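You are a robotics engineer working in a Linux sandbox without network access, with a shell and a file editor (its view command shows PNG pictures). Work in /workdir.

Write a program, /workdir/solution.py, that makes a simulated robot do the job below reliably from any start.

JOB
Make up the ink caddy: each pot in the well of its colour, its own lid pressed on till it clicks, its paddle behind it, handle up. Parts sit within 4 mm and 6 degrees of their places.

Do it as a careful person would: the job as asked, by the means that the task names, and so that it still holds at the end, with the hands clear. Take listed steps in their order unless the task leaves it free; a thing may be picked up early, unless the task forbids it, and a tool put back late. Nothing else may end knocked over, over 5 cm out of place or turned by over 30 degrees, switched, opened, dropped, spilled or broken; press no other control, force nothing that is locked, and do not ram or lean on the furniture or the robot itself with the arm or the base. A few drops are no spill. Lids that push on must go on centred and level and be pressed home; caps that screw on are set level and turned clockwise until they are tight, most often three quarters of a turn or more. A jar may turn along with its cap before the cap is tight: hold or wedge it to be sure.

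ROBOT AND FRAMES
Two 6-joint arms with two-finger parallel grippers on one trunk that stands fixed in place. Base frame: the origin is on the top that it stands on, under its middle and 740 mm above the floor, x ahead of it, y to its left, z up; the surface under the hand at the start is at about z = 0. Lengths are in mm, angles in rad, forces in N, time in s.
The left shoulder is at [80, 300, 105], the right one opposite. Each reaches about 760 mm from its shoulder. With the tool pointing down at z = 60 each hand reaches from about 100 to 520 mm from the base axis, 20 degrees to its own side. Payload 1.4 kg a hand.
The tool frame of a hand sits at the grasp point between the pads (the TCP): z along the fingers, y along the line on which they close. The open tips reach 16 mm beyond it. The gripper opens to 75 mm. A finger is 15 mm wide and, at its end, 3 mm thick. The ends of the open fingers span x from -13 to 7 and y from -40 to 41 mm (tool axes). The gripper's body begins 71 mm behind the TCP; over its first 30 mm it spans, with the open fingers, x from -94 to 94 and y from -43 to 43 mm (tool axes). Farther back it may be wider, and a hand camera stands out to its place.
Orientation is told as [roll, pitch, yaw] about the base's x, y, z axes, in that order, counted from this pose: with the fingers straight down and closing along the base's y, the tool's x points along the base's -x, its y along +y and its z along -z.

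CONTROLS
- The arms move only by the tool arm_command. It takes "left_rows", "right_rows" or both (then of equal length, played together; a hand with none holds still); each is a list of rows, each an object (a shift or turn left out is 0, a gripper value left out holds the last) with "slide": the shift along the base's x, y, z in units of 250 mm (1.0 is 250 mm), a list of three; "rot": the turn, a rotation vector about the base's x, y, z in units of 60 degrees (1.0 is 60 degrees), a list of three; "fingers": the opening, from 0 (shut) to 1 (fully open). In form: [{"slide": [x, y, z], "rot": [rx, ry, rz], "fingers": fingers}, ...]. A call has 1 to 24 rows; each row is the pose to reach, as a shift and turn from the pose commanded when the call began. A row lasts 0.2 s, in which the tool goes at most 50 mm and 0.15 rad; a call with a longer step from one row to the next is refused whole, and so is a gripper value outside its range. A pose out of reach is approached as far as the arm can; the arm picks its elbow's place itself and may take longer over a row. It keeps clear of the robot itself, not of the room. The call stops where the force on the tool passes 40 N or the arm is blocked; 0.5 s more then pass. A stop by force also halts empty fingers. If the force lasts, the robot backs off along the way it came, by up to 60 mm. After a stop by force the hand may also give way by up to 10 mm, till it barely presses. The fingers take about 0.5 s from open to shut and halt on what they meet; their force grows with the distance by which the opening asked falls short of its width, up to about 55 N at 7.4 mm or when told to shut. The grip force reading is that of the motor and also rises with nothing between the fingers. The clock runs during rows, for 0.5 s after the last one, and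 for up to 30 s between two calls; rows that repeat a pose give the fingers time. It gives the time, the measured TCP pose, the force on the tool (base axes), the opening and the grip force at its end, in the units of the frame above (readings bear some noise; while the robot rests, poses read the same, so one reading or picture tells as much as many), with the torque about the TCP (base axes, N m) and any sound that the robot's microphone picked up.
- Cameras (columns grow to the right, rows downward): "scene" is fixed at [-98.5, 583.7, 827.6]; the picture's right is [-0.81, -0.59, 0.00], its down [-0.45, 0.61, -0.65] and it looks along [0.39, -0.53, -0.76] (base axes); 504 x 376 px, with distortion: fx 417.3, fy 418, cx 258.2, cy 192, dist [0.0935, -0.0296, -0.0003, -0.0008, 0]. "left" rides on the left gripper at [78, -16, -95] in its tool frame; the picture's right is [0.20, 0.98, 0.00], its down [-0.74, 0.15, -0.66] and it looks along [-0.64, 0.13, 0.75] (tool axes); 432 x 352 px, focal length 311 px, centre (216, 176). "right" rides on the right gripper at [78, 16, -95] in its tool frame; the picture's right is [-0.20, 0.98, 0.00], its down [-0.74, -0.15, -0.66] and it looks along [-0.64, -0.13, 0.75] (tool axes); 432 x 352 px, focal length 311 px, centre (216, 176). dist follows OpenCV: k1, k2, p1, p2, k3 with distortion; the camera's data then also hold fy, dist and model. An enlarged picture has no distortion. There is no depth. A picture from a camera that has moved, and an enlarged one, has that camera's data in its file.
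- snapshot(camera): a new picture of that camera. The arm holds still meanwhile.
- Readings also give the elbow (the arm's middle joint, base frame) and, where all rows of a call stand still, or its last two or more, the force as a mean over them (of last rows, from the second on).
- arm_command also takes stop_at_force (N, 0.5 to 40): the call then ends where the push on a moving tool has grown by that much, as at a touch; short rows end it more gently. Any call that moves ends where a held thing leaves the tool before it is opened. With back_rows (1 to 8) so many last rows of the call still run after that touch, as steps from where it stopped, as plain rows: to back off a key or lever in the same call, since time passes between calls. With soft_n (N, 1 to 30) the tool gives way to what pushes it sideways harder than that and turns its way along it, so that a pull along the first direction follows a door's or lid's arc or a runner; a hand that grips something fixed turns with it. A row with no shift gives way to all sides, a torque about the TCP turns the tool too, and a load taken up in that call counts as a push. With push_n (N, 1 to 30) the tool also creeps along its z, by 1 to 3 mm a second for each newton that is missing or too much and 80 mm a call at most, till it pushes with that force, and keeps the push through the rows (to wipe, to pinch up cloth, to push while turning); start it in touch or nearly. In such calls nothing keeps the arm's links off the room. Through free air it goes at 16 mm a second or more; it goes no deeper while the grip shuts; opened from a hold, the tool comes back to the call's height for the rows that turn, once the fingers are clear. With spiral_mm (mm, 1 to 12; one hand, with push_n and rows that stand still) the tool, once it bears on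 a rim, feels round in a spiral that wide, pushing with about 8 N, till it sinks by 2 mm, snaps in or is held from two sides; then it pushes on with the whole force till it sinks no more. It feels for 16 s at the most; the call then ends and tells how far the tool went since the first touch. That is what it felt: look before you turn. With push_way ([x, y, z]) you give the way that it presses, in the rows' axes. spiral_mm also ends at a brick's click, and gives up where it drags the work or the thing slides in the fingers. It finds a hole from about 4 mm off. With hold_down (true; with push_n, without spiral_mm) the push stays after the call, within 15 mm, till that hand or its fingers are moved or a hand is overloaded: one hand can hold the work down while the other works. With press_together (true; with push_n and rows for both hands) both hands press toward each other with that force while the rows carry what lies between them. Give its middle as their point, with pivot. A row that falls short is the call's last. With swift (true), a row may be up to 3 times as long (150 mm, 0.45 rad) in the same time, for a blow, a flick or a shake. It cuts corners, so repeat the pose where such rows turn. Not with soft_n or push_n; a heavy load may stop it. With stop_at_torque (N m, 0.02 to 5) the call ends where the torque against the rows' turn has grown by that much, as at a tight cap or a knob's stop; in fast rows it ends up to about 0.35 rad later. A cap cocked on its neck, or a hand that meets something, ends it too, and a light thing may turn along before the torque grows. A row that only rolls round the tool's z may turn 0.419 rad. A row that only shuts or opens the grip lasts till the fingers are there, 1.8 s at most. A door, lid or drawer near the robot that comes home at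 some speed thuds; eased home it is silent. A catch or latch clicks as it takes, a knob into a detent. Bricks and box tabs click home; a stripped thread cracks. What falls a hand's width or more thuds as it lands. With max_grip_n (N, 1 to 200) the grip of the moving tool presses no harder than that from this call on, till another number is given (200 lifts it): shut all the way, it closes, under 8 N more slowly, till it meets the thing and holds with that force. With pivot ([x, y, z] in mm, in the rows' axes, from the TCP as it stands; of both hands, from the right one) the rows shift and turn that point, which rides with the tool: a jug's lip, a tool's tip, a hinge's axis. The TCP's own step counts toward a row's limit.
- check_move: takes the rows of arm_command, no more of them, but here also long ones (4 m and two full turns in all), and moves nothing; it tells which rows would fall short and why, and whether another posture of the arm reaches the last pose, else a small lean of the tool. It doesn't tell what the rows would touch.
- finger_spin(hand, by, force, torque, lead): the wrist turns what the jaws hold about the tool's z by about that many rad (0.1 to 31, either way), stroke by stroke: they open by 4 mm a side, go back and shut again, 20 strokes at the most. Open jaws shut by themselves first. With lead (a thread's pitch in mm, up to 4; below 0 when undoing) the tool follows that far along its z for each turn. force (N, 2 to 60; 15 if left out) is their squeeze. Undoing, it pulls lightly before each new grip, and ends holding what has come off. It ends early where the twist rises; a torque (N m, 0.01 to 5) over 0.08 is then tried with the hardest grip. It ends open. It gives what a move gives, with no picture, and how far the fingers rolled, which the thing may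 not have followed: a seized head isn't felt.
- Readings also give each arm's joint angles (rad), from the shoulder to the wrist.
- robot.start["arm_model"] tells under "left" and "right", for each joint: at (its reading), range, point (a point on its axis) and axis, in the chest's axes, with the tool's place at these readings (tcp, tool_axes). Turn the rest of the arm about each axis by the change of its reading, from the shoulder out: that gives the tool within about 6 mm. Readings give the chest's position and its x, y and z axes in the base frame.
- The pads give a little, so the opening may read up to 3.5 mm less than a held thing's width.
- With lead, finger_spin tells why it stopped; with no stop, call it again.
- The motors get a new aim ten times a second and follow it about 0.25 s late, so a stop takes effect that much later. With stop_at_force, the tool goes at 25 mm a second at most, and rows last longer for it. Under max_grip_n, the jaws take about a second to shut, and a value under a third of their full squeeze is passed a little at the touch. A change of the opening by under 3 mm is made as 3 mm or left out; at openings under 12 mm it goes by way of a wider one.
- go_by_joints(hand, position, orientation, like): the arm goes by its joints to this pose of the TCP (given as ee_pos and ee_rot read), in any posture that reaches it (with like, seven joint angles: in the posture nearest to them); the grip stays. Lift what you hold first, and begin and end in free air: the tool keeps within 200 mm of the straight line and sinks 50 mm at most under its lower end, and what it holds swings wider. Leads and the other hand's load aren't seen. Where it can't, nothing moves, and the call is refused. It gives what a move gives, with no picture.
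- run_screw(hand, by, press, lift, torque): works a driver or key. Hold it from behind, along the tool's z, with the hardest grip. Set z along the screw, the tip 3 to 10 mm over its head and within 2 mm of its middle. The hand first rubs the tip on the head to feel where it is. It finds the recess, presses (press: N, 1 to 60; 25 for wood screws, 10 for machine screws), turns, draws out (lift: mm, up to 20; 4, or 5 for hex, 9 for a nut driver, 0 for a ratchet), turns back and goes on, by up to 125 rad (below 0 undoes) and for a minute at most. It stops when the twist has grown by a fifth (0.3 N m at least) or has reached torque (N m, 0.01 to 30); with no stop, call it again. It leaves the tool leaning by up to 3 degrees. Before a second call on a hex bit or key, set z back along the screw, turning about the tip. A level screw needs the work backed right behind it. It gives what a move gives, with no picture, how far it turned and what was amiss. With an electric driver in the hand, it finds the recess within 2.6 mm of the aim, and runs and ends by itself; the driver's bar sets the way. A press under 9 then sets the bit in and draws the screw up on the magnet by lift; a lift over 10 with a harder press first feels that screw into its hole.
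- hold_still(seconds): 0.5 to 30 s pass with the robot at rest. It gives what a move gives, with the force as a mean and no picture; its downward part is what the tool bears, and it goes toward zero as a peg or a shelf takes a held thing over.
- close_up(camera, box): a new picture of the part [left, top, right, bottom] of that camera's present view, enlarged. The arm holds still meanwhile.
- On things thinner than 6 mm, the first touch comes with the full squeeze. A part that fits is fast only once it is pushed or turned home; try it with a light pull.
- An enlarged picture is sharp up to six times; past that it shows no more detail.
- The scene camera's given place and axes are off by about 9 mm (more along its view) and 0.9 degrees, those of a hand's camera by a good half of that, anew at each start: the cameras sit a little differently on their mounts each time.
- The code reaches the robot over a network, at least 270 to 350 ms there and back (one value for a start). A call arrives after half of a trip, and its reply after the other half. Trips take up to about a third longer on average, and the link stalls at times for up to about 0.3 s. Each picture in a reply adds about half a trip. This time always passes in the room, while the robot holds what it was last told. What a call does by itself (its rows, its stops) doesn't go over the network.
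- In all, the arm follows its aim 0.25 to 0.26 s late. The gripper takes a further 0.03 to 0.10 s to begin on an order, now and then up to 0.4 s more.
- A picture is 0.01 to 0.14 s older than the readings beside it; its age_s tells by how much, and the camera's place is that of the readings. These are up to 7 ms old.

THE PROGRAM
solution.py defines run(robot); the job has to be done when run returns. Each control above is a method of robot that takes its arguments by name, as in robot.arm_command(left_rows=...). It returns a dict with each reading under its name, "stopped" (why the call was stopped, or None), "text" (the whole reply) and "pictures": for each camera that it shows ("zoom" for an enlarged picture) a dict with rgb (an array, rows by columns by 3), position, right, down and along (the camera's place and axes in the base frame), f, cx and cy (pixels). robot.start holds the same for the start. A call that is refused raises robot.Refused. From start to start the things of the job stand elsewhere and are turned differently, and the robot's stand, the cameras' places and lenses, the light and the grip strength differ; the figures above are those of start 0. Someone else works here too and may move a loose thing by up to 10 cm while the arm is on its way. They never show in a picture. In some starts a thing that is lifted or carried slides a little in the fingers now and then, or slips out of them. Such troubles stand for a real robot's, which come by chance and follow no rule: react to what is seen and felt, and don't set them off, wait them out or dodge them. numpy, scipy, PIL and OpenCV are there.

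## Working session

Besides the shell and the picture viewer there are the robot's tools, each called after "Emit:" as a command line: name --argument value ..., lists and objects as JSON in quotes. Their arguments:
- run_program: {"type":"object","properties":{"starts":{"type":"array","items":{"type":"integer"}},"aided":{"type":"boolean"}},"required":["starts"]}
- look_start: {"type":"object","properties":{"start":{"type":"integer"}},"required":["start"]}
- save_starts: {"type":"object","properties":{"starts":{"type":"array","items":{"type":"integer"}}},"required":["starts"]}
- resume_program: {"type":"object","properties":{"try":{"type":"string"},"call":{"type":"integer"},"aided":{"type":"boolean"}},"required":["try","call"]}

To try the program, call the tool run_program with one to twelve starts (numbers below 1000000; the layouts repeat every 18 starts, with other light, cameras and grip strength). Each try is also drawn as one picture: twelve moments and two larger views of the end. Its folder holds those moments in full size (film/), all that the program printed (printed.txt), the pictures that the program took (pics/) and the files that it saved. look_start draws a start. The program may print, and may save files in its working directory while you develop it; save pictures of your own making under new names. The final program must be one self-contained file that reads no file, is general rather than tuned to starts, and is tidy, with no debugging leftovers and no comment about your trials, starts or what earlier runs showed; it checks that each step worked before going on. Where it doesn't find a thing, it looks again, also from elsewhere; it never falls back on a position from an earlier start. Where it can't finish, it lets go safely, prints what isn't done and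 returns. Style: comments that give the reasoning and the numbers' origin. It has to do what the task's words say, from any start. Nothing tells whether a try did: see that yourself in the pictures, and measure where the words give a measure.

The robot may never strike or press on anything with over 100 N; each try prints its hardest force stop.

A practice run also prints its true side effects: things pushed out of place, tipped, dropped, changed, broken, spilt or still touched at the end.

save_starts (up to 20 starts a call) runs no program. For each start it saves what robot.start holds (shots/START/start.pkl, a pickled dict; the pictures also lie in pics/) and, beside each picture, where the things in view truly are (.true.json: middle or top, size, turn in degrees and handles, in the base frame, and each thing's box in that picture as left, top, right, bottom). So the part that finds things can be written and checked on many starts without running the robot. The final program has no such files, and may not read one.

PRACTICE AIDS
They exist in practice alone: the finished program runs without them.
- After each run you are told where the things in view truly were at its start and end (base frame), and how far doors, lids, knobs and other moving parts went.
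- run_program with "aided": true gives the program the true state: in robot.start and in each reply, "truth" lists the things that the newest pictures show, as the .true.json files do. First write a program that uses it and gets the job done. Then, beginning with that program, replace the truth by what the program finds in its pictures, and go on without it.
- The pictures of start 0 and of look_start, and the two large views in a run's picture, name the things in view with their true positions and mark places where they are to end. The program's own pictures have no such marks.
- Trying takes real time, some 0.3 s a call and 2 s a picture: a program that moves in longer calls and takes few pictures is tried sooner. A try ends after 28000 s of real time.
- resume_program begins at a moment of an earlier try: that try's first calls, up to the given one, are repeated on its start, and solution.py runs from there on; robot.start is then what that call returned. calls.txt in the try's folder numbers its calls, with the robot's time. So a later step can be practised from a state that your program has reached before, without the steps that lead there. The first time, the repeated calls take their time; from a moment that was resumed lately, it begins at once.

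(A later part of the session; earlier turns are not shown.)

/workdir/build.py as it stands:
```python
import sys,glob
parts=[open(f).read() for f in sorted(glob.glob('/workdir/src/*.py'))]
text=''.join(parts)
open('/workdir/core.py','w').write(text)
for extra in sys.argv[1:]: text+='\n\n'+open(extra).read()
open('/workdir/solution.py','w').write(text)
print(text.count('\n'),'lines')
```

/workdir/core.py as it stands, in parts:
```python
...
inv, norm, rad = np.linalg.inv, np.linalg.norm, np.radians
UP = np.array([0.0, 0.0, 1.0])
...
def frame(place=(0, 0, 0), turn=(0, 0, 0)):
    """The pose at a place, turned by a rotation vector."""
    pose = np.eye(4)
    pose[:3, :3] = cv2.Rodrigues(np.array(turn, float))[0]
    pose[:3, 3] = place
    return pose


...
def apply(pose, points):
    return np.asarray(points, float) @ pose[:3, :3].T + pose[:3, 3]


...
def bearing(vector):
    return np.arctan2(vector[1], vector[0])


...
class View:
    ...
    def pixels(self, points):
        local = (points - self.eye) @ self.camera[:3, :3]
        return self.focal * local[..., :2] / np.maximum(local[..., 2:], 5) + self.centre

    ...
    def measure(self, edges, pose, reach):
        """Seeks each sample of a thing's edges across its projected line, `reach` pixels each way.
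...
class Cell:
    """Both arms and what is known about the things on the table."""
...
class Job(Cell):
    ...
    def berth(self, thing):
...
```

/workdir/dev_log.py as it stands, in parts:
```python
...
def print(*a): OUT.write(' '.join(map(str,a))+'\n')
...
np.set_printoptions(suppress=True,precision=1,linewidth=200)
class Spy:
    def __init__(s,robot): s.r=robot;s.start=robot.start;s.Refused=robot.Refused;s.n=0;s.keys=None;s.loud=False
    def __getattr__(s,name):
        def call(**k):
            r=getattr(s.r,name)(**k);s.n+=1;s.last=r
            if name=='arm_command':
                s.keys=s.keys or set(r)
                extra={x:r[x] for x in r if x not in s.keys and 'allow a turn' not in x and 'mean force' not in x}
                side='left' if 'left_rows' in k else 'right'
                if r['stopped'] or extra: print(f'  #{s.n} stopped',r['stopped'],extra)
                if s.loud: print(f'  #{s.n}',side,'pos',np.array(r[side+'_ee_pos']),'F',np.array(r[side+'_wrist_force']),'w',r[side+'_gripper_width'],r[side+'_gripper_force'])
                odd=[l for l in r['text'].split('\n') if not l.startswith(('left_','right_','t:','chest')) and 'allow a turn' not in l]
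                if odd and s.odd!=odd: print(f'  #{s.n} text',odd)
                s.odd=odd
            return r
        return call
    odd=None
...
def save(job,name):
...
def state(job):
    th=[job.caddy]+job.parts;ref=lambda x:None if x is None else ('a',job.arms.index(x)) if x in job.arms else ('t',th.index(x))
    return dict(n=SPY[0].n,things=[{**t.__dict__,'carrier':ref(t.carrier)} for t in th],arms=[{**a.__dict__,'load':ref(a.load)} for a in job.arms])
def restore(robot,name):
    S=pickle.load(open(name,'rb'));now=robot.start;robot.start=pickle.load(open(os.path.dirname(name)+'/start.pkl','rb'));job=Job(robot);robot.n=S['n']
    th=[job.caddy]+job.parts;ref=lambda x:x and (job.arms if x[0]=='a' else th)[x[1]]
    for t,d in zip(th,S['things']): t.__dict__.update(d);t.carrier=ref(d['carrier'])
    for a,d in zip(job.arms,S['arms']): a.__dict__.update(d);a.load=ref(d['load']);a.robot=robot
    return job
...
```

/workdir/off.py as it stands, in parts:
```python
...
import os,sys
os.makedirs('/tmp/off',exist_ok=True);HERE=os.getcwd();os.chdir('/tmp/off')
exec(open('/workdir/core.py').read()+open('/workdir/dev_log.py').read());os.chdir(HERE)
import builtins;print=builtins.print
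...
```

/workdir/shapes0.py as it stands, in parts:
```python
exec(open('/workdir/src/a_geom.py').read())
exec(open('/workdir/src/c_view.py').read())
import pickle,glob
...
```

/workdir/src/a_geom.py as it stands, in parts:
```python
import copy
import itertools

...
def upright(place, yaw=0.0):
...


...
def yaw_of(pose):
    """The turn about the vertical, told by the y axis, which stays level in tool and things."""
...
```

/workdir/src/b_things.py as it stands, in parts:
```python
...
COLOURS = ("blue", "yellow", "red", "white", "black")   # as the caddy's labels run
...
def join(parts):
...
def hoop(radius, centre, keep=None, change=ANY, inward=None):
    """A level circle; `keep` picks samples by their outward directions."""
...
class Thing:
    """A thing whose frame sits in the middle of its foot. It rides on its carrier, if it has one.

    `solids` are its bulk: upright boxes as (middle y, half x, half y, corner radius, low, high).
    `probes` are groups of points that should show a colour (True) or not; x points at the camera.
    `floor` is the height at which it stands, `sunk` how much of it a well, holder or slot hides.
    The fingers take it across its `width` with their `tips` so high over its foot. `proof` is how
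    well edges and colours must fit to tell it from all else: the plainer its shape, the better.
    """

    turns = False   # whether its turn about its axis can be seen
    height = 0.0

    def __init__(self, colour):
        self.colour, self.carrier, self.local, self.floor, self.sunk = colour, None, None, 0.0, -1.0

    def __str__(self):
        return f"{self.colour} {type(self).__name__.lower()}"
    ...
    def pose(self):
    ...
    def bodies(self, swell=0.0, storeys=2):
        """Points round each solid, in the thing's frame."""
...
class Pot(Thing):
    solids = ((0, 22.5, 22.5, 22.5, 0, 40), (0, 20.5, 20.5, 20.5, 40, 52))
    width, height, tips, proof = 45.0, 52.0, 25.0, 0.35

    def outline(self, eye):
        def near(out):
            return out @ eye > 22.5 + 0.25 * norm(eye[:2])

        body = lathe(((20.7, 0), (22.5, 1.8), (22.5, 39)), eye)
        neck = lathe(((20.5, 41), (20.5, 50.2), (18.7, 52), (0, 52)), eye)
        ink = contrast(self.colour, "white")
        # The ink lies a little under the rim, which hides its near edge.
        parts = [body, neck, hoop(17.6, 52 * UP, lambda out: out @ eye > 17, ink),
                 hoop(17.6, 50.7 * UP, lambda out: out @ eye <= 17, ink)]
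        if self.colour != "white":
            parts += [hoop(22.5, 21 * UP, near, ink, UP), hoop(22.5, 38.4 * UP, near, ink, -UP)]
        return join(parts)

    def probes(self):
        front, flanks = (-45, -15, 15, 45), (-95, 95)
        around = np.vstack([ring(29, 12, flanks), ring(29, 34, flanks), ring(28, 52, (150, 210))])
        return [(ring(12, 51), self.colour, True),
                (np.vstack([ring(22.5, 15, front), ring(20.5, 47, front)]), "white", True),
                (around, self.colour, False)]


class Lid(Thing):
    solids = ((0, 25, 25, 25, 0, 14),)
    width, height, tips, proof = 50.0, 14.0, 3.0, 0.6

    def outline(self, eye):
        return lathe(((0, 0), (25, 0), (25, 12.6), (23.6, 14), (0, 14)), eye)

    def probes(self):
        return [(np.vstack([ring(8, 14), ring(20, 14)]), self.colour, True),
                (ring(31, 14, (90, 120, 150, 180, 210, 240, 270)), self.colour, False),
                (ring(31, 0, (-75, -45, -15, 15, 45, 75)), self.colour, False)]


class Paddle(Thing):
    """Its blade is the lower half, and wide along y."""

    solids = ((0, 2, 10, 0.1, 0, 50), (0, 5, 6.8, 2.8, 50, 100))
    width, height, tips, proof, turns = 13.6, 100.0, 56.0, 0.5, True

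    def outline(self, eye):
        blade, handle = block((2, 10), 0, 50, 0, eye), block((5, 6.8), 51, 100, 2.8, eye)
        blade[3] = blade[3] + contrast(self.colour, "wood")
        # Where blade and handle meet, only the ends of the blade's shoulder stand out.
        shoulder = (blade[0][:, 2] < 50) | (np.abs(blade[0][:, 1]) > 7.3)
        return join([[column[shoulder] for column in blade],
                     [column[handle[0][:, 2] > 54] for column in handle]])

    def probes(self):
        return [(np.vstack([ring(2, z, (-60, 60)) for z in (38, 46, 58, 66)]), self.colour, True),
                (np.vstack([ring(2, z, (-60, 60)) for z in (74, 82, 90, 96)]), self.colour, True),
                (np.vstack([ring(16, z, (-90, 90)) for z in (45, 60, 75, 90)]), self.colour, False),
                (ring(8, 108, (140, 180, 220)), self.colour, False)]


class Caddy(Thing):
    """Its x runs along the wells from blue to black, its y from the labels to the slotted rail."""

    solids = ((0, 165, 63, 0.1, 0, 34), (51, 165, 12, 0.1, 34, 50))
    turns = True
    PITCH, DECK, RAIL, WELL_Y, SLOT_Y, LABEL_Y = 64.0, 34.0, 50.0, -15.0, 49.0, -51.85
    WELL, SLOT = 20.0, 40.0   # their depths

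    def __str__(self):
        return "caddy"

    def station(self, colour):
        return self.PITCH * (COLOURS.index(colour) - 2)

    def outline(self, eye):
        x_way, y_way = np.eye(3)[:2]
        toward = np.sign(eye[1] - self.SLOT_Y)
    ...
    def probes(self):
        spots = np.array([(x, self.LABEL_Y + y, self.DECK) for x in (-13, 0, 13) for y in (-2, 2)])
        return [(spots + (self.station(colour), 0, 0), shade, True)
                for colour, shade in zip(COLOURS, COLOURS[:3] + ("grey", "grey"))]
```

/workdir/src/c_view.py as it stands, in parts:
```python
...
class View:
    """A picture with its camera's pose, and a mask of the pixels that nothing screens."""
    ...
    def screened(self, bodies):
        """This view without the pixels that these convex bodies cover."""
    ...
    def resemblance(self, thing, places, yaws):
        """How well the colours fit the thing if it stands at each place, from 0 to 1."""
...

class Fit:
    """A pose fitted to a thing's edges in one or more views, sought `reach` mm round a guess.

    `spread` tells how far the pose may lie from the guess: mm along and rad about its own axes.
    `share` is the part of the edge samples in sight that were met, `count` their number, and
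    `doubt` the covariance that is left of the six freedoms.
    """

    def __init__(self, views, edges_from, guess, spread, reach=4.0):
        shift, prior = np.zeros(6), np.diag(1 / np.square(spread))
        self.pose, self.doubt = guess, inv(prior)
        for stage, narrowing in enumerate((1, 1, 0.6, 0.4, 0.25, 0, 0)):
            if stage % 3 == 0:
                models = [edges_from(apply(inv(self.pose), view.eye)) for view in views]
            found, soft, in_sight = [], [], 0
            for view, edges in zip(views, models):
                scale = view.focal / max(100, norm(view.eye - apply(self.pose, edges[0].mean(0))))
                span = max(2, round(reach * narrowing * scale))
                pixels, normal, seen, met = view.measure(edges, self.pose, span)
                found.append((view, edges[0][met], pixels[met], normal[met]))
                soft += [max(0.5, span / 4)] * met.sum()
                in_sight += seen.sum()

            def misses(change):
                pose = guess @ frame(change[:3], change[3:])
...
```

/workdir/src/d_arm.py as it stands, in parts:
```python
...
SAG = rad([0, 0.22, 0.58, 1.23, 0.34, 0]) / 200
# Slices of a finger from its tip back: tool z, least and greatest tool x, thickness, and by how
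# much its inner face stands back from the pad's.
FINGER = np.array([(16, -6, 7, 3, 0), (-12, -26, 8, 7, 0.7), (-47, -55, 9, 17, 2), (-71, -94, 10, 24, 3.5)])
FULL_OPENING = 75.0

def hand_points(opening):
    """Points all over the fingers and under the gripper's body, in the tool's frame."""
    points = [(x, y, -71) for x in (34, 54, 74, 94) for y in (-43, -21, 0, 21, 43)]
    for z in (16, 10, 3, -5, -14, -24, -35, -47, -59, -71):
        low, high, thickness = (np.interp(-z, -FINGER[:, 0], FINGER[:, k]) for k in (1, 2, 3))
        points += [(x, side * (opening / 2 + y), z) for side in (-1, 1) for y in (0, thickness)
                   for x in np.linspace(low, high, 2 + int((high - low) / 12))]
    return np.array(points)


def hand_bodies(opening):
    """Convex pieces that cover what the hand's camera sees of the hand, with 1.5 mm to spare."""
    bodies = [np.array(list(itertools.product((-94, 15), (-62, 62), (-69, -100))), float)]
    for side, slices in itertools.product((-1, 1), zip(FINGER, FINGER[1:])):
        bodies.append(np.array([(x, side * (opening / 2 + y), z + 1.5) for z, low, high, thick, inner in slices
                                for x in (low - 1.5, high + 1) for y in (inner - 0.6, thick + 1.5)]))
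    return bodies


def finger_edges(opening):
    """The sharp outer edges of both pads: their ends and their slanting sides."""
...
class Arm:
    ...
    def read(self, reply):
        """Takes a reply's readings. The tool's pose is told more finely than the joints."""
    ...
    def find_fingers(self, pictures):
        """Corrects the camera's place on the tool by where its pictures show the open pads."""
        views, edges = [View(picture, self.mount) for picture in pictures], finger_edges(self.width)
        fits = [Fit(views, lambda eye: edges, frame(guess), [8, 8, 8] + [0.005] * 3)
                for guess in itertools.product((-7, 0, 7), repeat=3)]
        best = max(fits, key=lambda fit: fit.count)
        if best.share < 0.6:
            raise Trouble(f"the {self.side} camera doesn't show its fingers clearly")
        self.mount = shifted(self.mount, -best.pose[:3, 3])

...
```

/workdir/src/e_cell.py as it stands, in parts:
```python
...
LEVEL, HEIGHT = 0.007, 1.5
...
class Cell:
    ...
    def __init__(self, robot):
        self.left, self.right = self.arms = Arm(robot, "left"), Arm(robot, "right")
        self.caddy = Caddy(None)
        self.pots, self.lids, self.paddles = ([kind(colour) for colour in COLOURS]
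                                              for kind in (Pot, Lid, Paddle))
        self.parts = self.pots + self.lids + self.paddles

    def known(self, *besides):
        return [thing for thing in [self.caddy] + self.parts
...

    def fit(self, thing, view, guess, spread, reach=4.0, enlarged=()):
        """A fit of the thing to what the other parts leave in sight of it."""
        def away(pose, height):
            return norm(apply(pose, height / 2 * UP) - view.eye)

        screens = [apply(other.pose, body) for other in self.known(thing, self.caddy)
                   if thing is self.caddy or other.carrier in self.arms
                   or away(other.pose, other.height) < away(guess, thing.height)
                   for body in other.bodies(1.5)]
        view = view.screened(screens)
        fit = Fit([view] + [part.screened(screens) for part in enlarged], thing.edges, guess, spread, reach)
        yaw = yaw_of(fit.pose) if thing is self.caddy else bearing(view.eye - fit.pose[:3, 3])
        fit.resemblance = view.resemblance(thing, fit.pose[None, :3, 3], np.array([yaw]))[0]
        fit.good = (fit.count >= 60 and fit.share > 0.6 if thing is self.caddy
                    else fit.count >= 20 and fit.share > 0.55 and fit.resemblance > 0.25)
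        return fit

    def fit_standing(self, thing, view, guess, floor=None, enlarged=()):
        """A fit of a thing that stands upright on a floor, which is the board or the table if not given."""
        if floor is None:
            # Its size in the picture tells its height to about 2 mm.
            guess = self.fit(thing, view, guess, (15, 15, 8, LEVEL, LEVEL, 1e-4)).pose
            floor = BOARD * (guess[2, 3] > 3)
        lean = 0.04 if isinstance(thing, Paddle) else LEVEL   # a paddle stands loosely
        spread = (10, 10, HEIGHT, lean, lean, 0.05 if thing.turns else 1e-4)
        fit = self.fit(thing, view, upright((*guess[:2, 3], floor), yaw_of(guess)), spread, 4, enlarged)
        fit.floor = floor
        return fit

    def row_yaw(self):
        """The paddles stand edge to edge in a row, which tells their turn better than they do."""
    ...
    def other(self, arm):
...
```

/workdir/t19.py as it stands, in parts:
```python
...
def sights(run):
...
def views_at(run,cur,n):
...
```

```bash
cd /workdir && cp -r src src_026 && python3 - <<'E'
import re
def sub(path, old, new, count=1):
    s=open(path).read(); assert s.count(old)>=1,(path,old); open(path,'w').write(s.replace(old,new,count))
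B='src/b_things.py'
sub(B,'''    The fingers take it across its `width` with their `tips` so high over its foot. `proof` is how
    well edges and colours must fit to tell it from all else: the plainer its shape, the better.
''','''    The fingers take it across its `width` with their `tips` so high over its foot. `proof` is how
    well edges and colours must fit to tell it from all else: the plainer its shape, the better.
    `slant` is the tilt (rad) with which it still goes into its place.
''')
sub(B,'''    width, height, tips, proof = 45.0, 52.0, 25.0, 0.35
''','''    width, height, tips, proof, slant = 45.0, 52.0, 25.0, 0.35, 0.03
''')
sub(B,'''        # The ink lies a little under the rim, which hides its near edge.
        parts = [body, neck, hoop(17.6, 52 * UP, lambda out: out @ eye > 17, ink),
                 hoop(17.6, 50.7 * UP, lambda out: out @ eye <= 17, ink)]
''','''        parts = [body, neck]
        # The ink lies a little under the rim, which hides its near edge, and from the side all of it.
        if eye[2] - 52 > 0.55 * norm(eye[:2]):
            parts += [hoop(17.6, 52 * UP, lambda out: out @ eye > 17, ink),
                      hoop(17.6, 50.7 * UP, lambda out: out @ eye <= 17, ink)]
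''')
sub(B,'''    width, height, tips, proof = 50.0, 14.0, 3.0, 0.6
''','''    width, height, tips, proof, slant = 50.0, 14.0, 3.0, 0.6, 0.012
''')
sub(B,'''    width, height, tips, proof, turns = 13.6, 100.0, 56.0, 0.5, True
''','''    width, height, tips, proof, slant, turns = 13.6, 100.0, 56.0, 0.5, 0.04, True
''')
sub(B,'''    WELL, SLOT = 20.0, 40.0   # their depths

''','''    WELL, SLOT = 20.0, 36.0   # their depths

    def __init__(self, parts):
        super().__init__(None)
        self.parts = parts

''')
sub(B,'''    def outline(self, eye):
        x_way''','''    def cargo(self):
        """By colour, the pot or lid that is uppermost in a well, with its place on the caddy."""
        return {part.colour: (part, (inv(self.pose) @ part.pose)[:3, 3]) for part in self.parts
                if part.carrier is self and not part.turns or isinstance(part.carrier, Pot)}

    def outline(self, eye):
        x_way''')
sub(B,'''        spots = np.array([(x, self.LABEL_Y + y, self.DECK) for x in (-13, 0, 13) for y in (-2, 2)])
        return [(spots + (self.station(colour), 0, 0), shade, True)
                for colour, shade in zip(COLOURS, COLOURS[:3] + ("grey", "grey"))]
''','''        """Each well's colour shows on its label, or on the pot or lid, which may hide the label."""
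        spots = np.array([(x, self.LABEL_Y + y, self.DECK) for x in (-13, 0, 13) for y in (-2, 2)])
        probes = {colour: (spots + (self.station(colour), 0, 0), shade, True)
                  for colour, shade in zip(COLOURS, COLOURS[:3] + ("grey", "grey"))}
        for colour, (part, place) in self.cargo().items():
            probes[colour] = (part.probes()[0][0] + place, colour, True)
        return list(probes.values())
''')
C='src/c_view.py'
sub(C,'''    """A pose fitted to a thing's edges in one or more views, sought `reach` mm round a guess.

    `spread` tells''','''    """A pose fitted to edges, which are sought `reach` mm round a guess.

    Each source is a view, a function that gives edges for an eye, and where on the pose these sit.
    `spread` tells''')
sub(C,'''    def __init__(self, views, edges_from, guess, spread, reach=4.0):''','''    def __init__(self, sources, guess, spread, reach=4.0):''')
sub(C,'''                models = [edges_from(apply(inv(self.pose), view.eye)) for view in views]
            found, soft, in_sight = [], [], 0
            for view, edges in zip(views, models):
''','''                models = [edges_for(apply(inv(self.pose), view.eye) - at) for view, edges_for, at in sources]
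                models = [[edges[0] + at, *edges[1:]] for edges, (_, _, at) in zip(models, sources)]
            found, soft, in_sight = [], [], 0
            for (view, _, _), edges in zip(sources, models):
''')
D='src/d_arm.py'
sub(D,'''# Slices of a finger from its tip back: tool z, least and greatest tool x, thickness, and by how
# much its inner face stands back from the pad's.
''','''# Slices of a finger as its camera sees it, from the tip back: tool z, least and greatest tool x,
# thickness, and by how much its inner face stands back from the pad's.
''')
s=open(D).read();a=s.index('def hand_points');b=s.index('def hand_bodies')
s=s[:a]+'''def hand_points(opening):
    """Points under the gripper's body and all over the fingers, in the tool's frame.

    A finger is a wedge whose base, 68 mm behind its tip, stands out as far ahead as the body does.
    """
    points = list(itertools.product((-94, -80, -65, 34, 54, 74, 94), (-43, -28, -14, 0, 14, 28, 43), [-71]))
    for z in (16, 10, 3, -5, -14, -23, -32, -41, -50, -60, -71):
        low, high, thickness = (np.interp(-z, (-16, 50), ends) for ends in ((-7, -97), (7, 13), (3, 18)))
        points += [(x, side * (opening / 2 + y), z) for side in (-1, 1) for y in (0, thickness)
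                   for x in np.linspace(low, high, 2 + int((high - low) / 12))]
    return np.array(points, float)


'''+s[b:]
open(D,'w').write(s)
sub(D,'''        views, edges = [View(picture, self.mount) for picture in pictures], finger_edges(self.width)
        fits = [Fit(views, lambda eye: edges, frame(guess), [8, 8, 8] + [0.005] * 3)
''','''        edges = finger_edges(self.width)
        sources = [(View(picture, self.mount), lambda eye: edges, 0) for picture in pictures]
        fits = [Fit(sources, frame(guess), [8, 8, 8] + [0.005] * 3)
''')
F='src/e_cell.py'
sub(F,'''        self.caddy = Caddy(None)
''','')
sub(F,'''        self.parts = self.pots + self.lids + self.paddles
''','''        self.parts = self.pots + self.lids + self.paddles
        self.caddy = Caddy(self.parts)
''')
s=open(F).read();a=s.index('    def fit(self');b=s.index('    def fit_standing')
s=s[:a]+'''    def fit(self, thing, view, guess, spread, reach=4.0, enlarged=()):
        """A fit of the thing to what the other parts leave in sight of it.

        The pots and lids in the caddy hide much of it, so their edges count as its own.
        """
        def supposed(other):
            if other is thing:
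                return guess
            return supposed(other.carrier) @ other.local if isinstance(other.carrier, Thing) else other.pose

        def hides(other, member):
            near, far = (norm(apply(supposed(one), one.height / 2 * UP) - view.eye) for one in (other, member))
            return member is self.caddy or other.carrier in self.arms or near < far

        sources = []
        for member, at in [(thing, 0), *(thing.cargo().values() if thing is self.caddy else ())]:
            screens = [apply(supposed(other), body) for other in self.known(member, self.caddy)
                       if hides(other, member) for body in other.bodies(1.5)]
            sources += [(one.screened(screens), member.edges, at) for one in (view, *enlarged)]
        fit = Fit(sources, guess, spread, reach)
        if thing is self.caddy:
            fit.resemblance = 1.0
            fit.good = fit.count >= 60 and fit.share > 0.6
        else:
            toward = bearing(view.eye - fit.pose[:3, 3])
            fit.resemblance = sources[0][0].resemblance(thing, fit.pose[None, :3, 3], np.array([toward]))[0]
            fit.good = fit.count >= 20 and fit.resemblance > 0.25 and fit.share > 0.6 - 0.2 * fit.resemblance
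        return fit

'''+s[b:]
open(F,'w').write(s)
E
python3 - <<'E'
s=open('/workdir/off.py').read()
s=s.replace("    for t,d in zip(th,S['things']): t.__dict__.update(d);t.carrier=ref(d['carrier'])\n","    for t,d in zip(th,S['things']): t.__dict__.update({k:v for k,v in d.items() if k not in ('parts','berth')});t.carrier=ref(d['carrier'])\n")
open('/workdir/off.py','w').write(s)
s=open('/workdir/dev_log.py').read()
s=s.replace("things=[{**t.__dict__,'carrier':ref(t.carrier)} for t in th]","things=[{**t.__dict__,'carrier':ref(t.carrier),'parts':None,'berth':None} for t in th]")
s=s.replace("            r=getattr(s.r,name)(**k);s.n+=1;s.last=r\n","            if s.n>=CAP: raise SystemError('call cap')\n            r=getattr(s.r,name)(**k);s.n+=1;s.last=r\n").replace("class Spy:","CAP=900\nclass Spy:")
open('/workdir/dev_log.py','w').write(s)
E
python3 build.py
cat > t21.py <<'E'
from t19 import *
import time
def snap(job):
    for p in job.pots+job.lids:
        if p.carrier and p.carrier not in job.arms: p.local=job.berth(p).local
if __name__=='__main__':
  for run in sys.argv[1:]:
    seen={}
    for cur,n,ok in sights(run):
        k=(cur[1],cur[2],cur[4],ok);seen[k]=seen.get(k,0)+1
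        if seen[k]>(2 if ok=='True' else 4) or cur[2]=='pot' and seen[k]>1: continue
        job,arm,v,z=views_at(run,cur,n);snap(job);t=time.time();f=job.fit_standing(job.caddy,v,job.caddy.pose,0.,z)
        print(' '.join(cur[1:3]),cur[4][0]+cur[5],n,ok,'|',f.count,f'{f.share:.2f}',(f.pose-job.caddy.pose)[:3,3],np.sqrt(np.diag(f.doubt))[:3],f'{time.time()-t:.2f}')
E
python3 t21.py 026_start3 026_start13
```

```text
1379 lines
black pot l22 78 True | 137 0.92 [-0.2 -1.4  0.1] [0.3 0.4 0.4] 0.04
white pot l14 172 True | 160 0.81 [-1.4 -0.2 -1.5] [0.2 0.3 0.3] 0.06
red pot l10 201 True | 200 0.83 [-1.4  0.2 -1.3] [0.2 0.2 0.2] 0.07
yellow pot l10 225 True | 257 0.89 [-1.8  0.1 -2. ] [0.2 0.2 0.2] 0.07
blue pot l10 261 True | 65 0.29 [ 1.   0.2 -0.9] [0.6 0.3 0.4] 0.08
blue lid r22 293 True | 142 0.63 [ 2.8  1.1 -0.4] [0.3 0.4 0.4] 0.12
blue lid r22 300 True | 114 0.64 [ 3.6 -0.3  1.8] [0.3 0.4 0.4] 0.11
blue lid r22 306 None | 107 0.57 [1.2 0.3 1.3] [0.3 0.4 0.4] 0.11
blue lid r22 318 None | 115 0.60 [1.4 1.6 1. ] [0.2 0.4 0.4] 0.11
blue lid r22 328 None | 111 0.65 [1.9 0.9 1.1] [0.3 0.4 0.4] 0.10
blue lid r26 374 None | 109 0.60 [ 3.5 -0.7  1.2] [0.3 0.5 0.4] 0.11
red lid r10 473 True | 256 0.72 [-1.8 -0.  -1.3] [0.1 0.2 0.2] 0.10
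red lid r10 480 True | 205 0.59 [ 2.2 -0.9  0.6] [0.1 0.2 0.2] 0.10
black lid r10 574 True | 196 0.74 [-3.1  1.4 -1.6] [0.4 0.3 0.2] 0.09
black lid r10 581 True | 179 0.66 [ 1.5 -2.   1.2] [0.2 0.2 0.2] 0.10
blue paddle r22 606 True | 202 0.64 [ 1.2 -0.3 -0.1] [0.1 0.3 0.3] 0.22
blue paddle r22 614 True | 124 0.65 [0.1 0.1 0.2] [0.1 0.3 0.4] 0.22
blue paddle l22 641 None | 59 0.42 [ 0.1  1.1 -1.2] [0.3 0.6 0.6] 0.20
blue paddle l22 696 None | 108 0.78 [-3.2  0.4 -1.9] [0.1 0.4 0.5] 0.20
blue paddle l22 795 None | 47 0.34 [ 0.8  1.  -0. ] [0.3 0.8 0.9] 0.21
blue paddle l22 800 None | 35 0.26 [-1.2 -0.3 -0.3] [0.3 1.2 1.2] 0.20
yellow paddle r18 845 None | 72 0.20 [ 0.8 -0.4 -1.8] [0.2 0.3 0.3] 0.21
yellow paddle r22 877 True | 216 0.64 [ 2.2 -0.7  0. ] [0.1 0.2 0.2] 0.20
yellow paddle r22 885 True | 109 0.69 [ 0.  -0.7 -0.8] [0.1 0.4 0.4] 0.22
yellow paddle l22 1326 True | 166 0.72 [-2.7  1.1  0.5] [0.1 0.3 0.3] 0.23
yellow paddle l22 1334 True | 76 0.63 [-1.  -0.5  0.1] [0.1 0.7 0.7] 0.22
red paddle r22 1367 True | 174 0.60 [ 1.4 -1.3  0.9] [0.1 0.3 0.3] 0.23
red paddle r22 1375 True | 87 0.75 [-0.4  0.2  0.7] [0.1 0.5 0.7] 0.24
red paddle l22 1401 True | 198 0.70 [-0.1 -0.2  1.1] [0.2 0.3 0.2] 0.23
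red paddle l22 1408 True | 86 0.70 [ 1.1  0.9 -0.5] [0.1 0.4 0.5] 0.22
black pot l22 72 True | 121 0.87 [ 0.2 -1.3  1. ] [0.2 0.4 0.5] 0.05
white pot l14 120 True | 181 0.83 [-1.9 -2.1 -0.7] [0.2 0.3 0.3] 0.07
red pot l10 154 True | 186 0.82 [-2.3 -0.7 -0.7] [0.2 0.2 0.2] 0.07
yellow pot l10 182 True | 283 0.81 [-3.5 -1.6 -2.5] [0.2 0.2 0.2] 0.14
blue pot l10 210 True | 222 0.72 [-3.4 -1.6 -1.6] [0.6 0.2 0.3] 0.09
blue lid r26 240 True | 120 0.59 [ 2.4 -0.8  0.1] [0.3 0.5 0.4] 0.10
blue lid r26 247 None | 105 0.67 [ 4.  -1.6  1. ] [0.2 0.4 0.4] 0.09
blue lid r26 250 True | 127 0.61 [ 4.1 -2.1  2. ] [0.3 0.4 0.3] 0.10
blue lid r26 257 None | 109 0.62 [ 3.5  1.4 -0.2] [0.4 0.6 0.5] 0.13
blue lid r26 267 None | 99 0.63 [3.4 1.7 0.9] [0.3 0.4 0.4] 0.09
blue lid r26 278 None | 104 0.61 [2.8 0.4 0.3] [0.3 0.5 0.4] 0.10
yellow lid r18 759 True | 212 0.69 [-2.7  3.  -0.7] [0.2 0.2 0.2] 0.10
yellow lid r18 766 True | 135 0.58 [ 2.7 -1.1  0.3] [0.3 0.4 0.4] 0.10
red lid r10 802 True | 213 0.69 [-2.  -1.1 -1. ] [0.2 0.2 0.2] 0.09
red lid r10 806 True | 207 0.68 [ 1.8 -0.5  0. ] [0.2 0.2 0.2] 0.10
white lid r10 831 True | 271 0.65 [-2.7  2.4 -2.5] [0.2 0.2 0.2] 0.10
white lid r10 837 True | 226 0.69 [ 2.4 -1.  -0.1] [0.1 0.1 0.1] 0.10
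black lid r10 865 True | 71 0.26 [ 0.3  1.6 -1.9] [0.7 0.4 0.4] 0.10
black lid r10 871 True | 193 0.67 [ 2.5 -1.6  0.4] [0.2 0.2 0.1] 0.09
blue paddle r26 894 True | 145 0.77 [-0.4 -2.1  0.4] [0.2 0.4 0.3] 0.20
blue paddle r26 902 True | 67 0.72 [-0.7  0.2  0.5] [0.2 0.7 0.7] 0.20
blue paddle l22 926 True | 114 0.75 [-1.   2.  -1.4] [0.1 0.4 0.4] 0.18
blue paddle l22 932 None | 56 0.72 [ 1.3 -0.8 -1.9] [0.2 0.8 0.9] 0.21
blue paddle l22 936 True | 100 0.72 [ 0.7 -1.6 -2.2] [0.1 0.5 0.5] 0.19
blue paddle l22 944 None | 44 0.61 [0.2 1.1 0.8] [0.2 0.9 1. ] 0.21
blue paddle l22 955 None | 57 0.78 [0.2 1.  0.8] [0.2 0.9 0.9] 0.20
blue paddle l22 970 None | 51 0.75 [-0.6  1.7  1.3] [0.2 0.7 0.7] 0.19
yellow paddle r26 1058 True | 140 0.72 [-1.  -1.7  2.1] [0.2 0.4 0.4] 0.20
yellow paddle r26 1062 True | 97 0.69 [ 0.9 -1.2 -0.3] [0.1 0.5 0.6] 0.23
yellow paddle r26 1336 None | 68 0.67 [-0.4  0.   0.2] [0.1 0.6 0.6] 0.23
red paddle r26 1904 True | 149 0.81 [ 0.3 -1.1  0.4] [0.1 0.4 0.3] 0.21
red paddle r26 1909 True | 67 0.74 [-0.5  0.3  0.5] [0.1 0.6 0.7] 0.23
white paddle r14 1928 True | 124 0.67 [-1.1 -1.  -1.3] [0.1 0.3 0.4] 0.27
white paddle r14 1959 True | 133 0.68 [-0.9  1.9  0.2] [0.1 0.3 0.3] 0.21
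black paddle r10 2035 None | 60 0.64 [ 1.  -1.   0.1] [0.2 0.4 0.6] 0.19
```

```bash
cd /workdir && cat > t22.py <<'E'
from t21 import *
KEEP=[]
_F=Fit
class Fit2(_F):
    def __init__(s,sources,*a): super().__init__(sources,*a);s.sources=sources
import builtins
Cell.fit.__closure__[0].cell_contents if 0 else None
import off;off.Fit=Fit2
def draw_fit(f,k=0,step=1,scale=1.5):
    src=f.sources[k::step];view=src[0][0]
    im=cv2.resize((255*view.rgb**.8).astype('uint8'),None,fx=scale,fy=scale,interpolation=cv2.INTER_CUBIC)
    for v,ef,at in src:
        e=ef(apply(inv(f.pose),v.eye)-at);e=[e[0]+at,*e[1:]];px,nm,seen,met=v.measure(e,f.pose,2);u=v.pixels(apply(f.pose,e[0]));ok=met&(np.abs(((u-px)*nm).sum(1))<1)
        for p,s,o in zip(u*scale,seen,ok):
            if s: cv2.circle(im,tuple(p.astype(int)),1,(0,255,0) if o else (255,0,255),-1)
    return im
if __name__=='__main__':
  ims=[]
  for run,kind,n in (('026_start3','pot',261),('026_start3','lid',480),('026_start13','lid',865),('026_start3','paddle',845),('026_start3','paddle',641),('026_start3','lid',306)):
    job,arm,v,z=views_at(run,[0,0,kind],n);snap(job);f=job.fit_standing(job.caddy,v,job.caddy.pose,0.,z)
    ims.append(draw_fit(f,0,1+len(z)))
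  Image.fromarray(np.vstack([np.hstack(ims[:3]),np.hstack(ims[3:])])).save('pics/m.png')
E
python3 t22.py
```

```text
(no output)
```

View /workdir/pics/m.png

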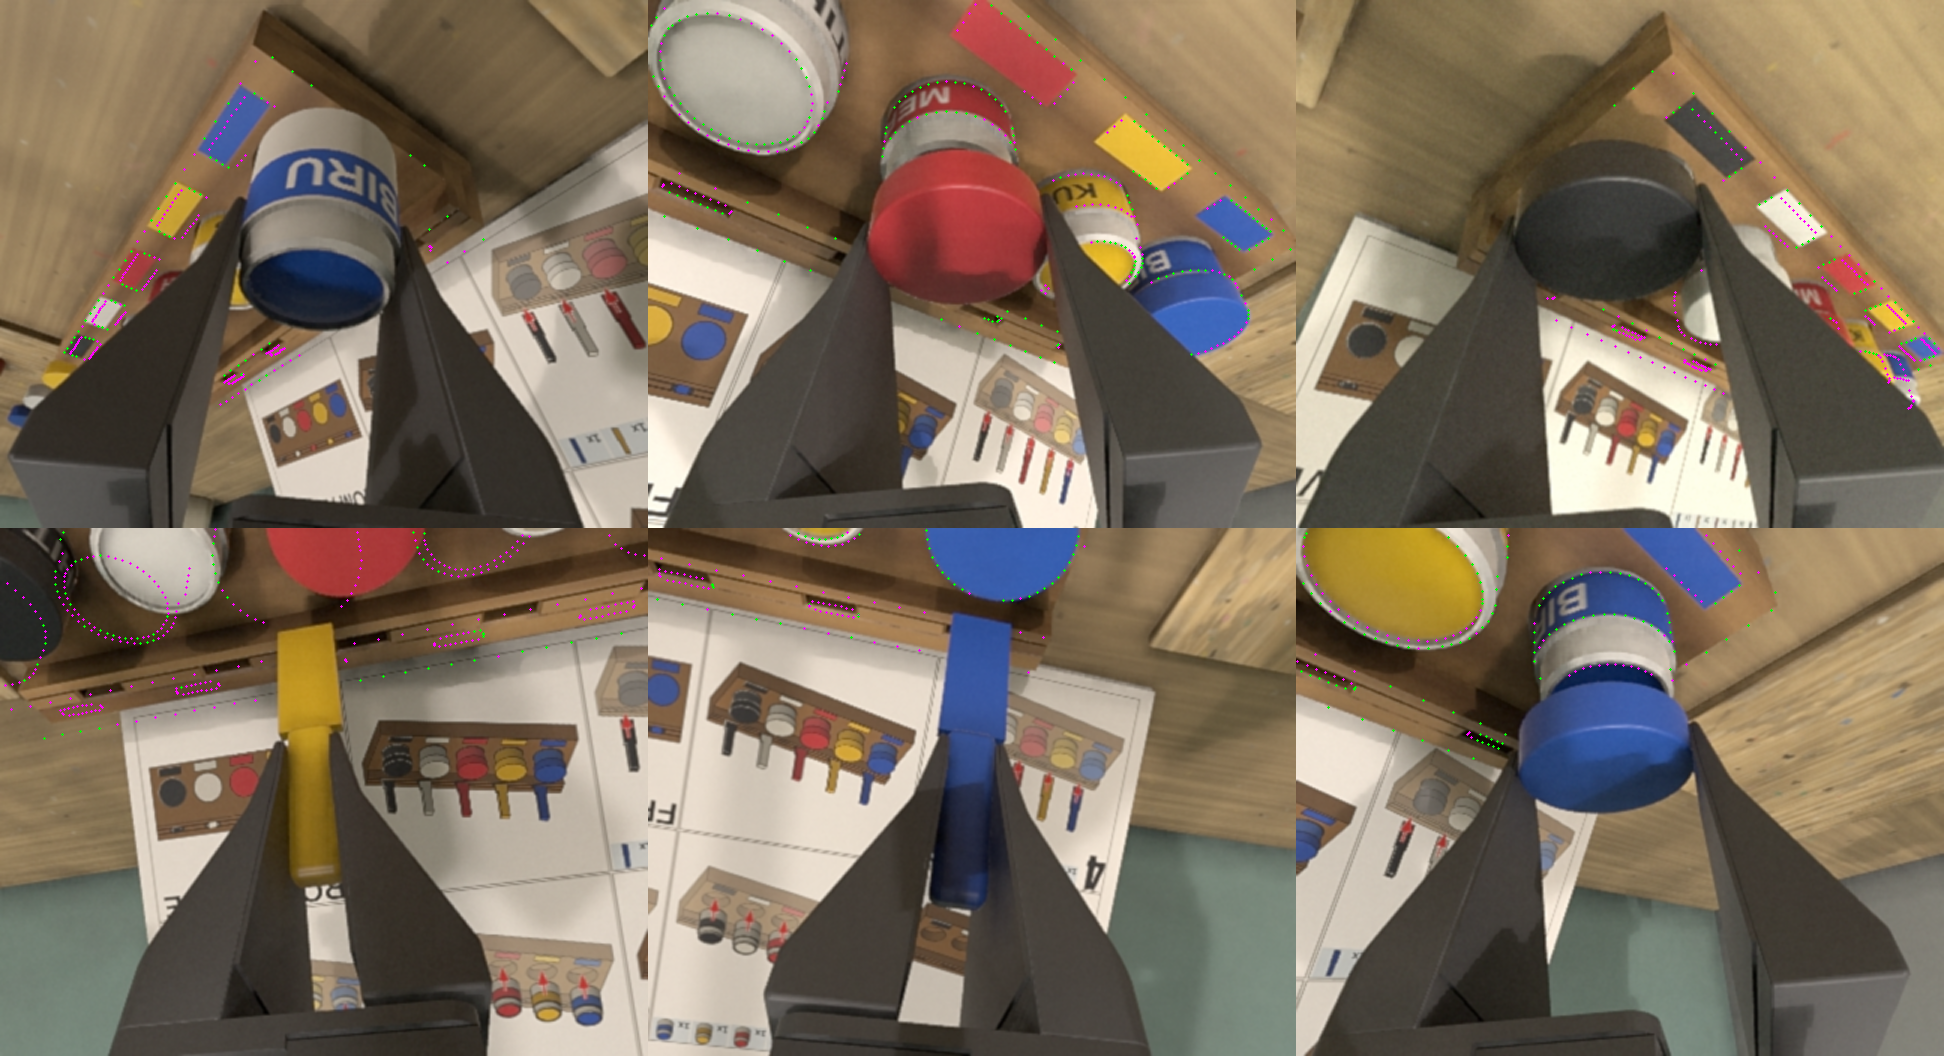

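```bash
cd /workdir && python3 - <<'E'
def sub(path, old, new, count=1):
    s=open(path).read(); assert s.count(old)>=1,(path,old); open(path,'w').write(s.replace(old,new,count))
C='src/c_view.py'
s=open(C).read();a=s.index('class Fit:')
s=s[:a]+'''# What a fit goes by: a view, a function that gives edges for an eye, where on the fitted pose
# these edges sit, and by how many mm they may be off from there.
Source = collections.namedtuple("Source", "view edges at play", defaults=(0, 0))


class Fit:
    """A pose fitted to the edges of its sources, which are sought `reach` mm round a guess.

    `spread` tells how far the pose may lie from the guess: mm along and rad about its own axes.
    `share` is the part of the edge samples in sight that were met, `count` their number, and
    `doubt` the covariance that is left of the six freedoms.
    """

    def __init__(self, sources, guess, spread, reach=4.0):
        shift, prior = np.zeros(6), np.diag(1 / np.square(spread))
        self.pose, self.doubt = guess, inv(prior)
        for stage, narrowing in enumerate((1, 1, 0.6, 0.4, 0.25, 0, 0)):
            if stage % 3 == 0:
                models = [edges(apply(inv(self.pose), view.eye) - at) for view, edges, at, _ in sources]
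            found, soft, in_sight = [], [], 0
            for (view, _, at, play), (points, *ways) in zip(sources, models):
                points = points + at
                scale = view.focal / max(100, norm(view.eye - apply(self.pose, points.mean(0))))
                span = max(2, round((reach * narrowing + play) * scale))
                pixels, normal, seen, met = view.measure([points, *ways], self.pose, span)
                found.append((view, points[met], pixels[met], normal[met]))
                soft += [max(0.5, span / 4, play * scale)] * met.sum()
                in_sight += seen.sum()

            def misses(change):
                pose = guess @ frame(change[:3], change[3:])
                return np.concatenate([((view.pixels(apply(pose, points)) - pixels) * normal).sum(1)
                                       for view, points, pixels, normal in found])

            slope = np.array([misses(shift + 1e-4 * e) - misses(shift) for e in np.eye(6)]).T / 1e-4
            for _ in range(3):
                miss = misses(shift)
                # Cauchy weights. Neighbouring samples err alike, so four count as one.
                weight = 0.25 / (np.square(soft) + miss ** 2)
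                self.doubt = inv(slope.T @ (slope * weight[:, None]) + prior)
                shift = shift - self.doubt @ (slope.T @ (weight * miss) + prior @ shift)
            self.pose = guess @ frame(shift[:3], shift[3:])
        self.count = int((np.abs(misses(shift)) < np.maximum(soft, 1.0)).sum())
        self.share = self.count / max(1, in_sight)
        self.visible = in_sight / sum(len(edges[0]) for edges in models)
'''
open(C,'w').write(s)
sub('src/a_geom.py','import copy\n','import collections\nimport copy\n')
sub('src/d_arm.py','[(View(picture, self.mount), lambda eye: edges, 0) for','[Source(View(picture, self.mount), lambda eye: edges) for')
F='src/e_cell.py'
sub(F,'''            sources += [(one.screened(screens), member.edges, at) for one in (view, *enlarged)]
''','''            play = 0 if member is thing else 1.0
            sources += [Source(one.screened(screens), member.edges, at, play) for one in (view, *enlarged)]
''')
sub(F,'sources[0][0].resemblance','sources[0].view.resemblance')
E
python3 build.py
cat > t21.py <<'E'
from t19 import *
import time
def snap(job):
    for p in job.pots+job.lids:
        if p.carrier and p.carrier not in job.arms: p.local=job.berth(p).local
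def multi(job,v,z):
    out=[]
    for across,reach in ((0,4),(6,4),(-6,4),(0,12)):
        g=job.caddy.pose@frame((0,across,0));g=upright(g[:3,3]*(1,1,0),yaw_of(g))
        if reach>4: g=job.fit(job.caddy,v,g,(10,10,1.5,LEVEL,LEVEL,.02),reach).pose
        out.append(job.fit_standing(job.caddy,v,g,0.,z))
    return out
if __name__=='__main__':
  for run in sys.argv[1:]:
    seen={}
    for cur,n,ok in sights(run):
        k=(cur[1],cur[2],cur[4],ok);seen[k]=seen.get(k,0)+1
        if seen[k]>(2 if ok=='True' else 3) or cur[2]=='pot' and seen[k]>1: continue
        job,arm,v,z=views_at(run,cur,n);snap(job);t=time.time();fs=multi(job,v,z);f=max(fs,key=lambda f:f.count)
        print(' '.join(cur[1:3]),cur[4][0]+cur[5],n,ok,'|',' '.join(f'{f.count}/{f.share:.2f}' for f in fs),(f.pose-job.caddy.pose)[:3,3],np.sqrt(np.diag(f.doubt))[:3])
E
python3 t21.py 026_start3 026_start13
```

```text
1385 lines
black pot l22 78 True | 137/0.92 138/0.93 140/0.94 139/0.93 [-0.3 -1.3  0.1] [0.2 0.4 0.4]
white pot l14 172 True | 166/0.84 41/0.21 161/0.85 166/0.85 [-1.4 -0.2 -1.5] [0.2 0.3 0.3]
red pot l10 201 True | 198/0.82 56/0.24 188/0.84 193/0.82 [-1.4  0.2 -1.3] [0.2 0.2 0.2]
yellow pot l10 225 True | 259/0.89 73/0.25 237/0.90 256/0.90 [-1.8  0.1 -2. ] [0.2 0.1 0.2]
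blue pot l10 261 True | 65/0.29 51/0.26 199/0.87 210/0.86 [-3.5 -1.2 -2.3] [0.5 0.2 0.3]
blue lid r22 293 True | 150/0.66 159/0.66 156/0.69 156/0.68 [0.5 0.1 0.4] [0.4 0.5 0.5]
blue lid r22 300 True | 132/0.74 137/0.75 48/0.26 133/0.73 [4.6 0.4 0.1] [0.3 0.5 0.5]
blue lid r22 306 None | 127/0.66 130/0.63 126/0.65 126/0.66 [ 1.9  0.9 -0.2] [0.3 0.5 0.5]
blue lid r22 318 None | 143/0.74 146/0.69 142/0.76 141/0.73 [ 1.1  1.6 -0. ] [0.4 0.7 0.6]
blue lid r22 328 None | 116/0.67 121/0.64 120/0.69 123/0.71 [ 2.5  1.7 -0.5] [0.3 0.5 0.5]
red lid r10 473 True | 270/0.76 108/0.29 248/0.74 271/0.77 [-1.8 -0.  -1.4] [0.2 0.2 0.2]
red lid r10 480 True | 233/0.67 245/0.66 112/0.31 234/0.66 [ 2.5 -0.8  0.2] [0.2 0.2 0.2]
black lid r10 574 True | 204/0.76 62/0.26 178/0.75 192/0.77 [-3.   1.1 -1.9] [0.4 0.3 0.3]
black lid r10 581 True | 200/0.73 230/0.75 87/0.29 212/0.75 [ 2.  -2.1  0.6] [0.2 0.2 0.2]
blue paddle r22 606 True | 197/0.62 162/0.51 189/0.60 205/0.65 [ 1.2 -0.8 -0.4] [0.2 0.4 0.4]
blue paddle r22 614 True | 133/0.69 52/0.26 114/0.60 132/0.69 [0.2 0.1 0.1] [0.1 0.4 0.4]
blue paddle l22 641 None | 60/0.43 43/0.29 97/0.70 99/0.72 [-3.4  1.1 -1.6] [0.4 0.7 0.7]
blue paddle l22 696 None | 81/0.61 43/0.29 89/0.65 88/0.66 [-2.9  0.  -2. ] [0.1 0.6 0.6]
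blue paddle l22 795 None | 47/0.34 39/0.26 80/0.67 79/0.65 [-3.1  0.6 -1.9] [0.2 0.8 0.8]
yellow paddle r18 845 None | 96/0.27 100/0.27 86/0.26 106/0.30 [-0.3  0.1 -2. ] [0.3 0.5 0.5]
yellow paddle r22 877 True | 225/0.68 222/0.67 82/0.31 215/0.65 [ 2.1 -1.3 -0. ] [0.1 0.3 0.3]
yellow paddle r22 885 True | 111/0.71 54/0.30 115/0.73 113/0.72 [ 0.  -0.7 -0.8] [0.1 0.4 0.5]
yellow paddle l22 1326 True | 157/0.71 54/0.21 160/0.72 156/0.71 [-2.   1.  -0.4] [0.2 0.5 0.5]
yellow paddle l22 1334 True | 80/0.66 39/0.36 80/0.66 79/0.65 [-1.2 -0.5  0.4] [0.1 0.7 0.8]
red paddle r22 1367 True | 187/0.66 159/0.55 175/0.61 186/0.65 [ 1.3 -1.4  0.8] [0.2 0.4 0.4]
red paddle r22 1375 True | 90/0.78 43/0.32 85/0.73 91/0.78 [-0.5  0.2  0.7] [0.2 0.5 0.7]
red paddle l22 1401 True | 195/0.70 165/0.56 196/0.68 188/0.68 [ 0.1 -0.5  0.8] [0.2 0.4 0.3]
red paddle l22 1408 True | 83/0.69 22/0.20 24/0.35 82/0.67 [ 1.1  0.9 -0.5] [0.1 0.4 0.5]
black pot l22 72 True | 121/0.87 117/0.84 36/0.25 119/0.86 [ 0.2 -1.3  1. ] [0.2 0.4 0.5]
white pot l14 120 True | 180/0.83 29/0.16 175/0.83 176/0.83 [-1.9 -2.2 -0.7] [0.2 0.3 0.3]
red pot l10 154 True | 189/0.83 59/0.25 179/0.83 188/0.84 [-2.3 -0.7 -0.7] [0.2 0.2 0.2]
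yellow pot l10 182 True | 279/0.80 62/0.21 256/0.81 265/0.81 [-3.5 -1.7 -2.5] [0.2 0.2 0.2]
blue pot l10 210 True | 232/0.75 55/0.25 202/0.76 212/0.75 [-3.4 -1.7 -1.7] [0.6 0.2 0.3]
blue lid r26 240 True | 116/0.58 123/0.57 116/0.58 127/0.62 [ 0.1 -1.  -0.3] [0.3 0.4 0.4]
blue lid r26 247 None | 121/0.77 116/0.72 62/0.41 120/0.77 [ 4.2 -1.2  0.3] [0.3 0.5 0.6]
blue lid r26 250 True | 120/0.58 130/0.61 56/0.29 126/0.60 [ 2.6 -1.9  0.9] [0.5 0.8 0.6]
blue lid r26 257 None | 124/0.70 131/0.70 121/0.68 134/0.76 [ 2.8  1.6 -0.7] [0.3 0.5 0.6]
blue lid r26 267 None | 113/0.72 109/0.65 118/0.75 116/0.74 [3.4 2.1 0.2] [0.3 0.5 0.6]
yellow lid r18 759 True | 225/0.73 70/0.28 215/0.77 217/0.77 [-2.8  2.8 -0.8] [0.3 0.3 0.3]
yellow lid r18 766 True | 157/0.67 161/0.66 59/0.24 154/0.65 [ 2.3 -1.4  0.4] [0.4 0.4 0.4]
red lid r10 802 True | 230/0.74 77/0.25 220/0.75 220/0.72 [-2.2 -1.6 -0.8] [0.3 0.2 0.2]
red lid r10 806 True | 228/0.75 252/0.75 114/0.36 230/0.74 [ 1.8 -0.6  0. ] [0.3 0.2 0.2]
white lid r10 831 True | 291/0.71 80/0.22 268/0.71 274/0.71 [-3.4  0.8 -1.8] [0.2 0.2 0.1]
white lid r10 837 True | 238/0.73 260/0.72 91/0.28 250/0.73 [ 2.3 -1.7 -0. ] [0.3 0.2 0.2]
black lid r10 865 True | 76/0.27 64/0.25 216/0.80 228/0.80 [-3.7  2.8 -2.4] [0.5 0.2 0.2]
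black lid r10 871 True | 221/0.75 238/0.70 68/0.23 233/0.72 [ 2.2 -2.8  0.9] [0.3 0.2 0.2]
blue paddle r26 894 True | 150/0.79 74/0.33 141/0.74 148/0.77 [ 0.1 -1.5 -0.1] [0.1 0.4 0.4]
blue paddle r26 902 True | 69/0.74 20/0.19 69/0.74 68/0.73 [-0.7  0.3  0.5] [0.2 0.6 0.7]
blue paddle l22 926 True | 113/0.75 47/0.23 110/0.73 113/0.75 [-0.9  2.  -1.5] [0.1 0.5 0.5]
blue paddle l22 932 None | 56/0.72 8/0.14 10/0.24 52/0.67 [ 1.3 -0.8 -1.9] [0.2 0.8 0.9]
blue paddle l22 936 True | 106/0.77 42/0.24 104/0.75 102/0.74 [ 0.9 -1.6 -2.4] [0.1 0.5 0.6]
blue paddle l22 944 None | 44/0.61 13/0.22 44/0.61 42/0.56 [0.2 1.1 0.8] [0.2 0.9 1. ]
blue paddle l22 955 None | 57/0.78 12/0.18 57/0.77 55/0.74 [0.2 1.  0.8] [0.2 0.9 0.9]
yellow paddle r26 1058 True | 156/0.80 149/0.76 52/0.28 155/0.80 [-0.2 -1.7  1.3] [0.1 0.5 0.4]
yellow paddle r26 1062 True | 100/0.71 31/0.23 30/0.33 104/0.74 [ 1.1 -1.2 -0.5] [0.1 0.5 0.5]
yellow paddle r26 1336 None | 69/0.68 29/0.26 73/0.72 65/0.64 [-0.4  0.1  0.2] [0.1 0.6 0.7]
red paddle r26 1904 True | 149/0.81 153/0.85 48/0.33 154/0.85 [ 1.6 -1.3 -0.9] [0.1 0.5 0.5]
red paddle r26 1909 True | 65/0.71 19/0.22 65/0.71 66/0.73 [-0.6  0.3  0.5] [0.1 0.6 0.6]
white paddle r14 1928 True | 134/0.72 58/0.30 139/0.73 132/0.72 [-1.1 -0.9 -1.3] [0.2 0.4 0.4]
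white paddle r14 1959 True | 128/0.66 76/0.34 122/0.62 126/0.65 [-1.4  2.   0.8] [0.2 0.5 0.5]
black paddle r10 2035 None | 73/0.74 50/0.53 25/0.28 63/0.68 [ 1.4 -2.3 -0.2] [0.2 0.5 0.7]
```

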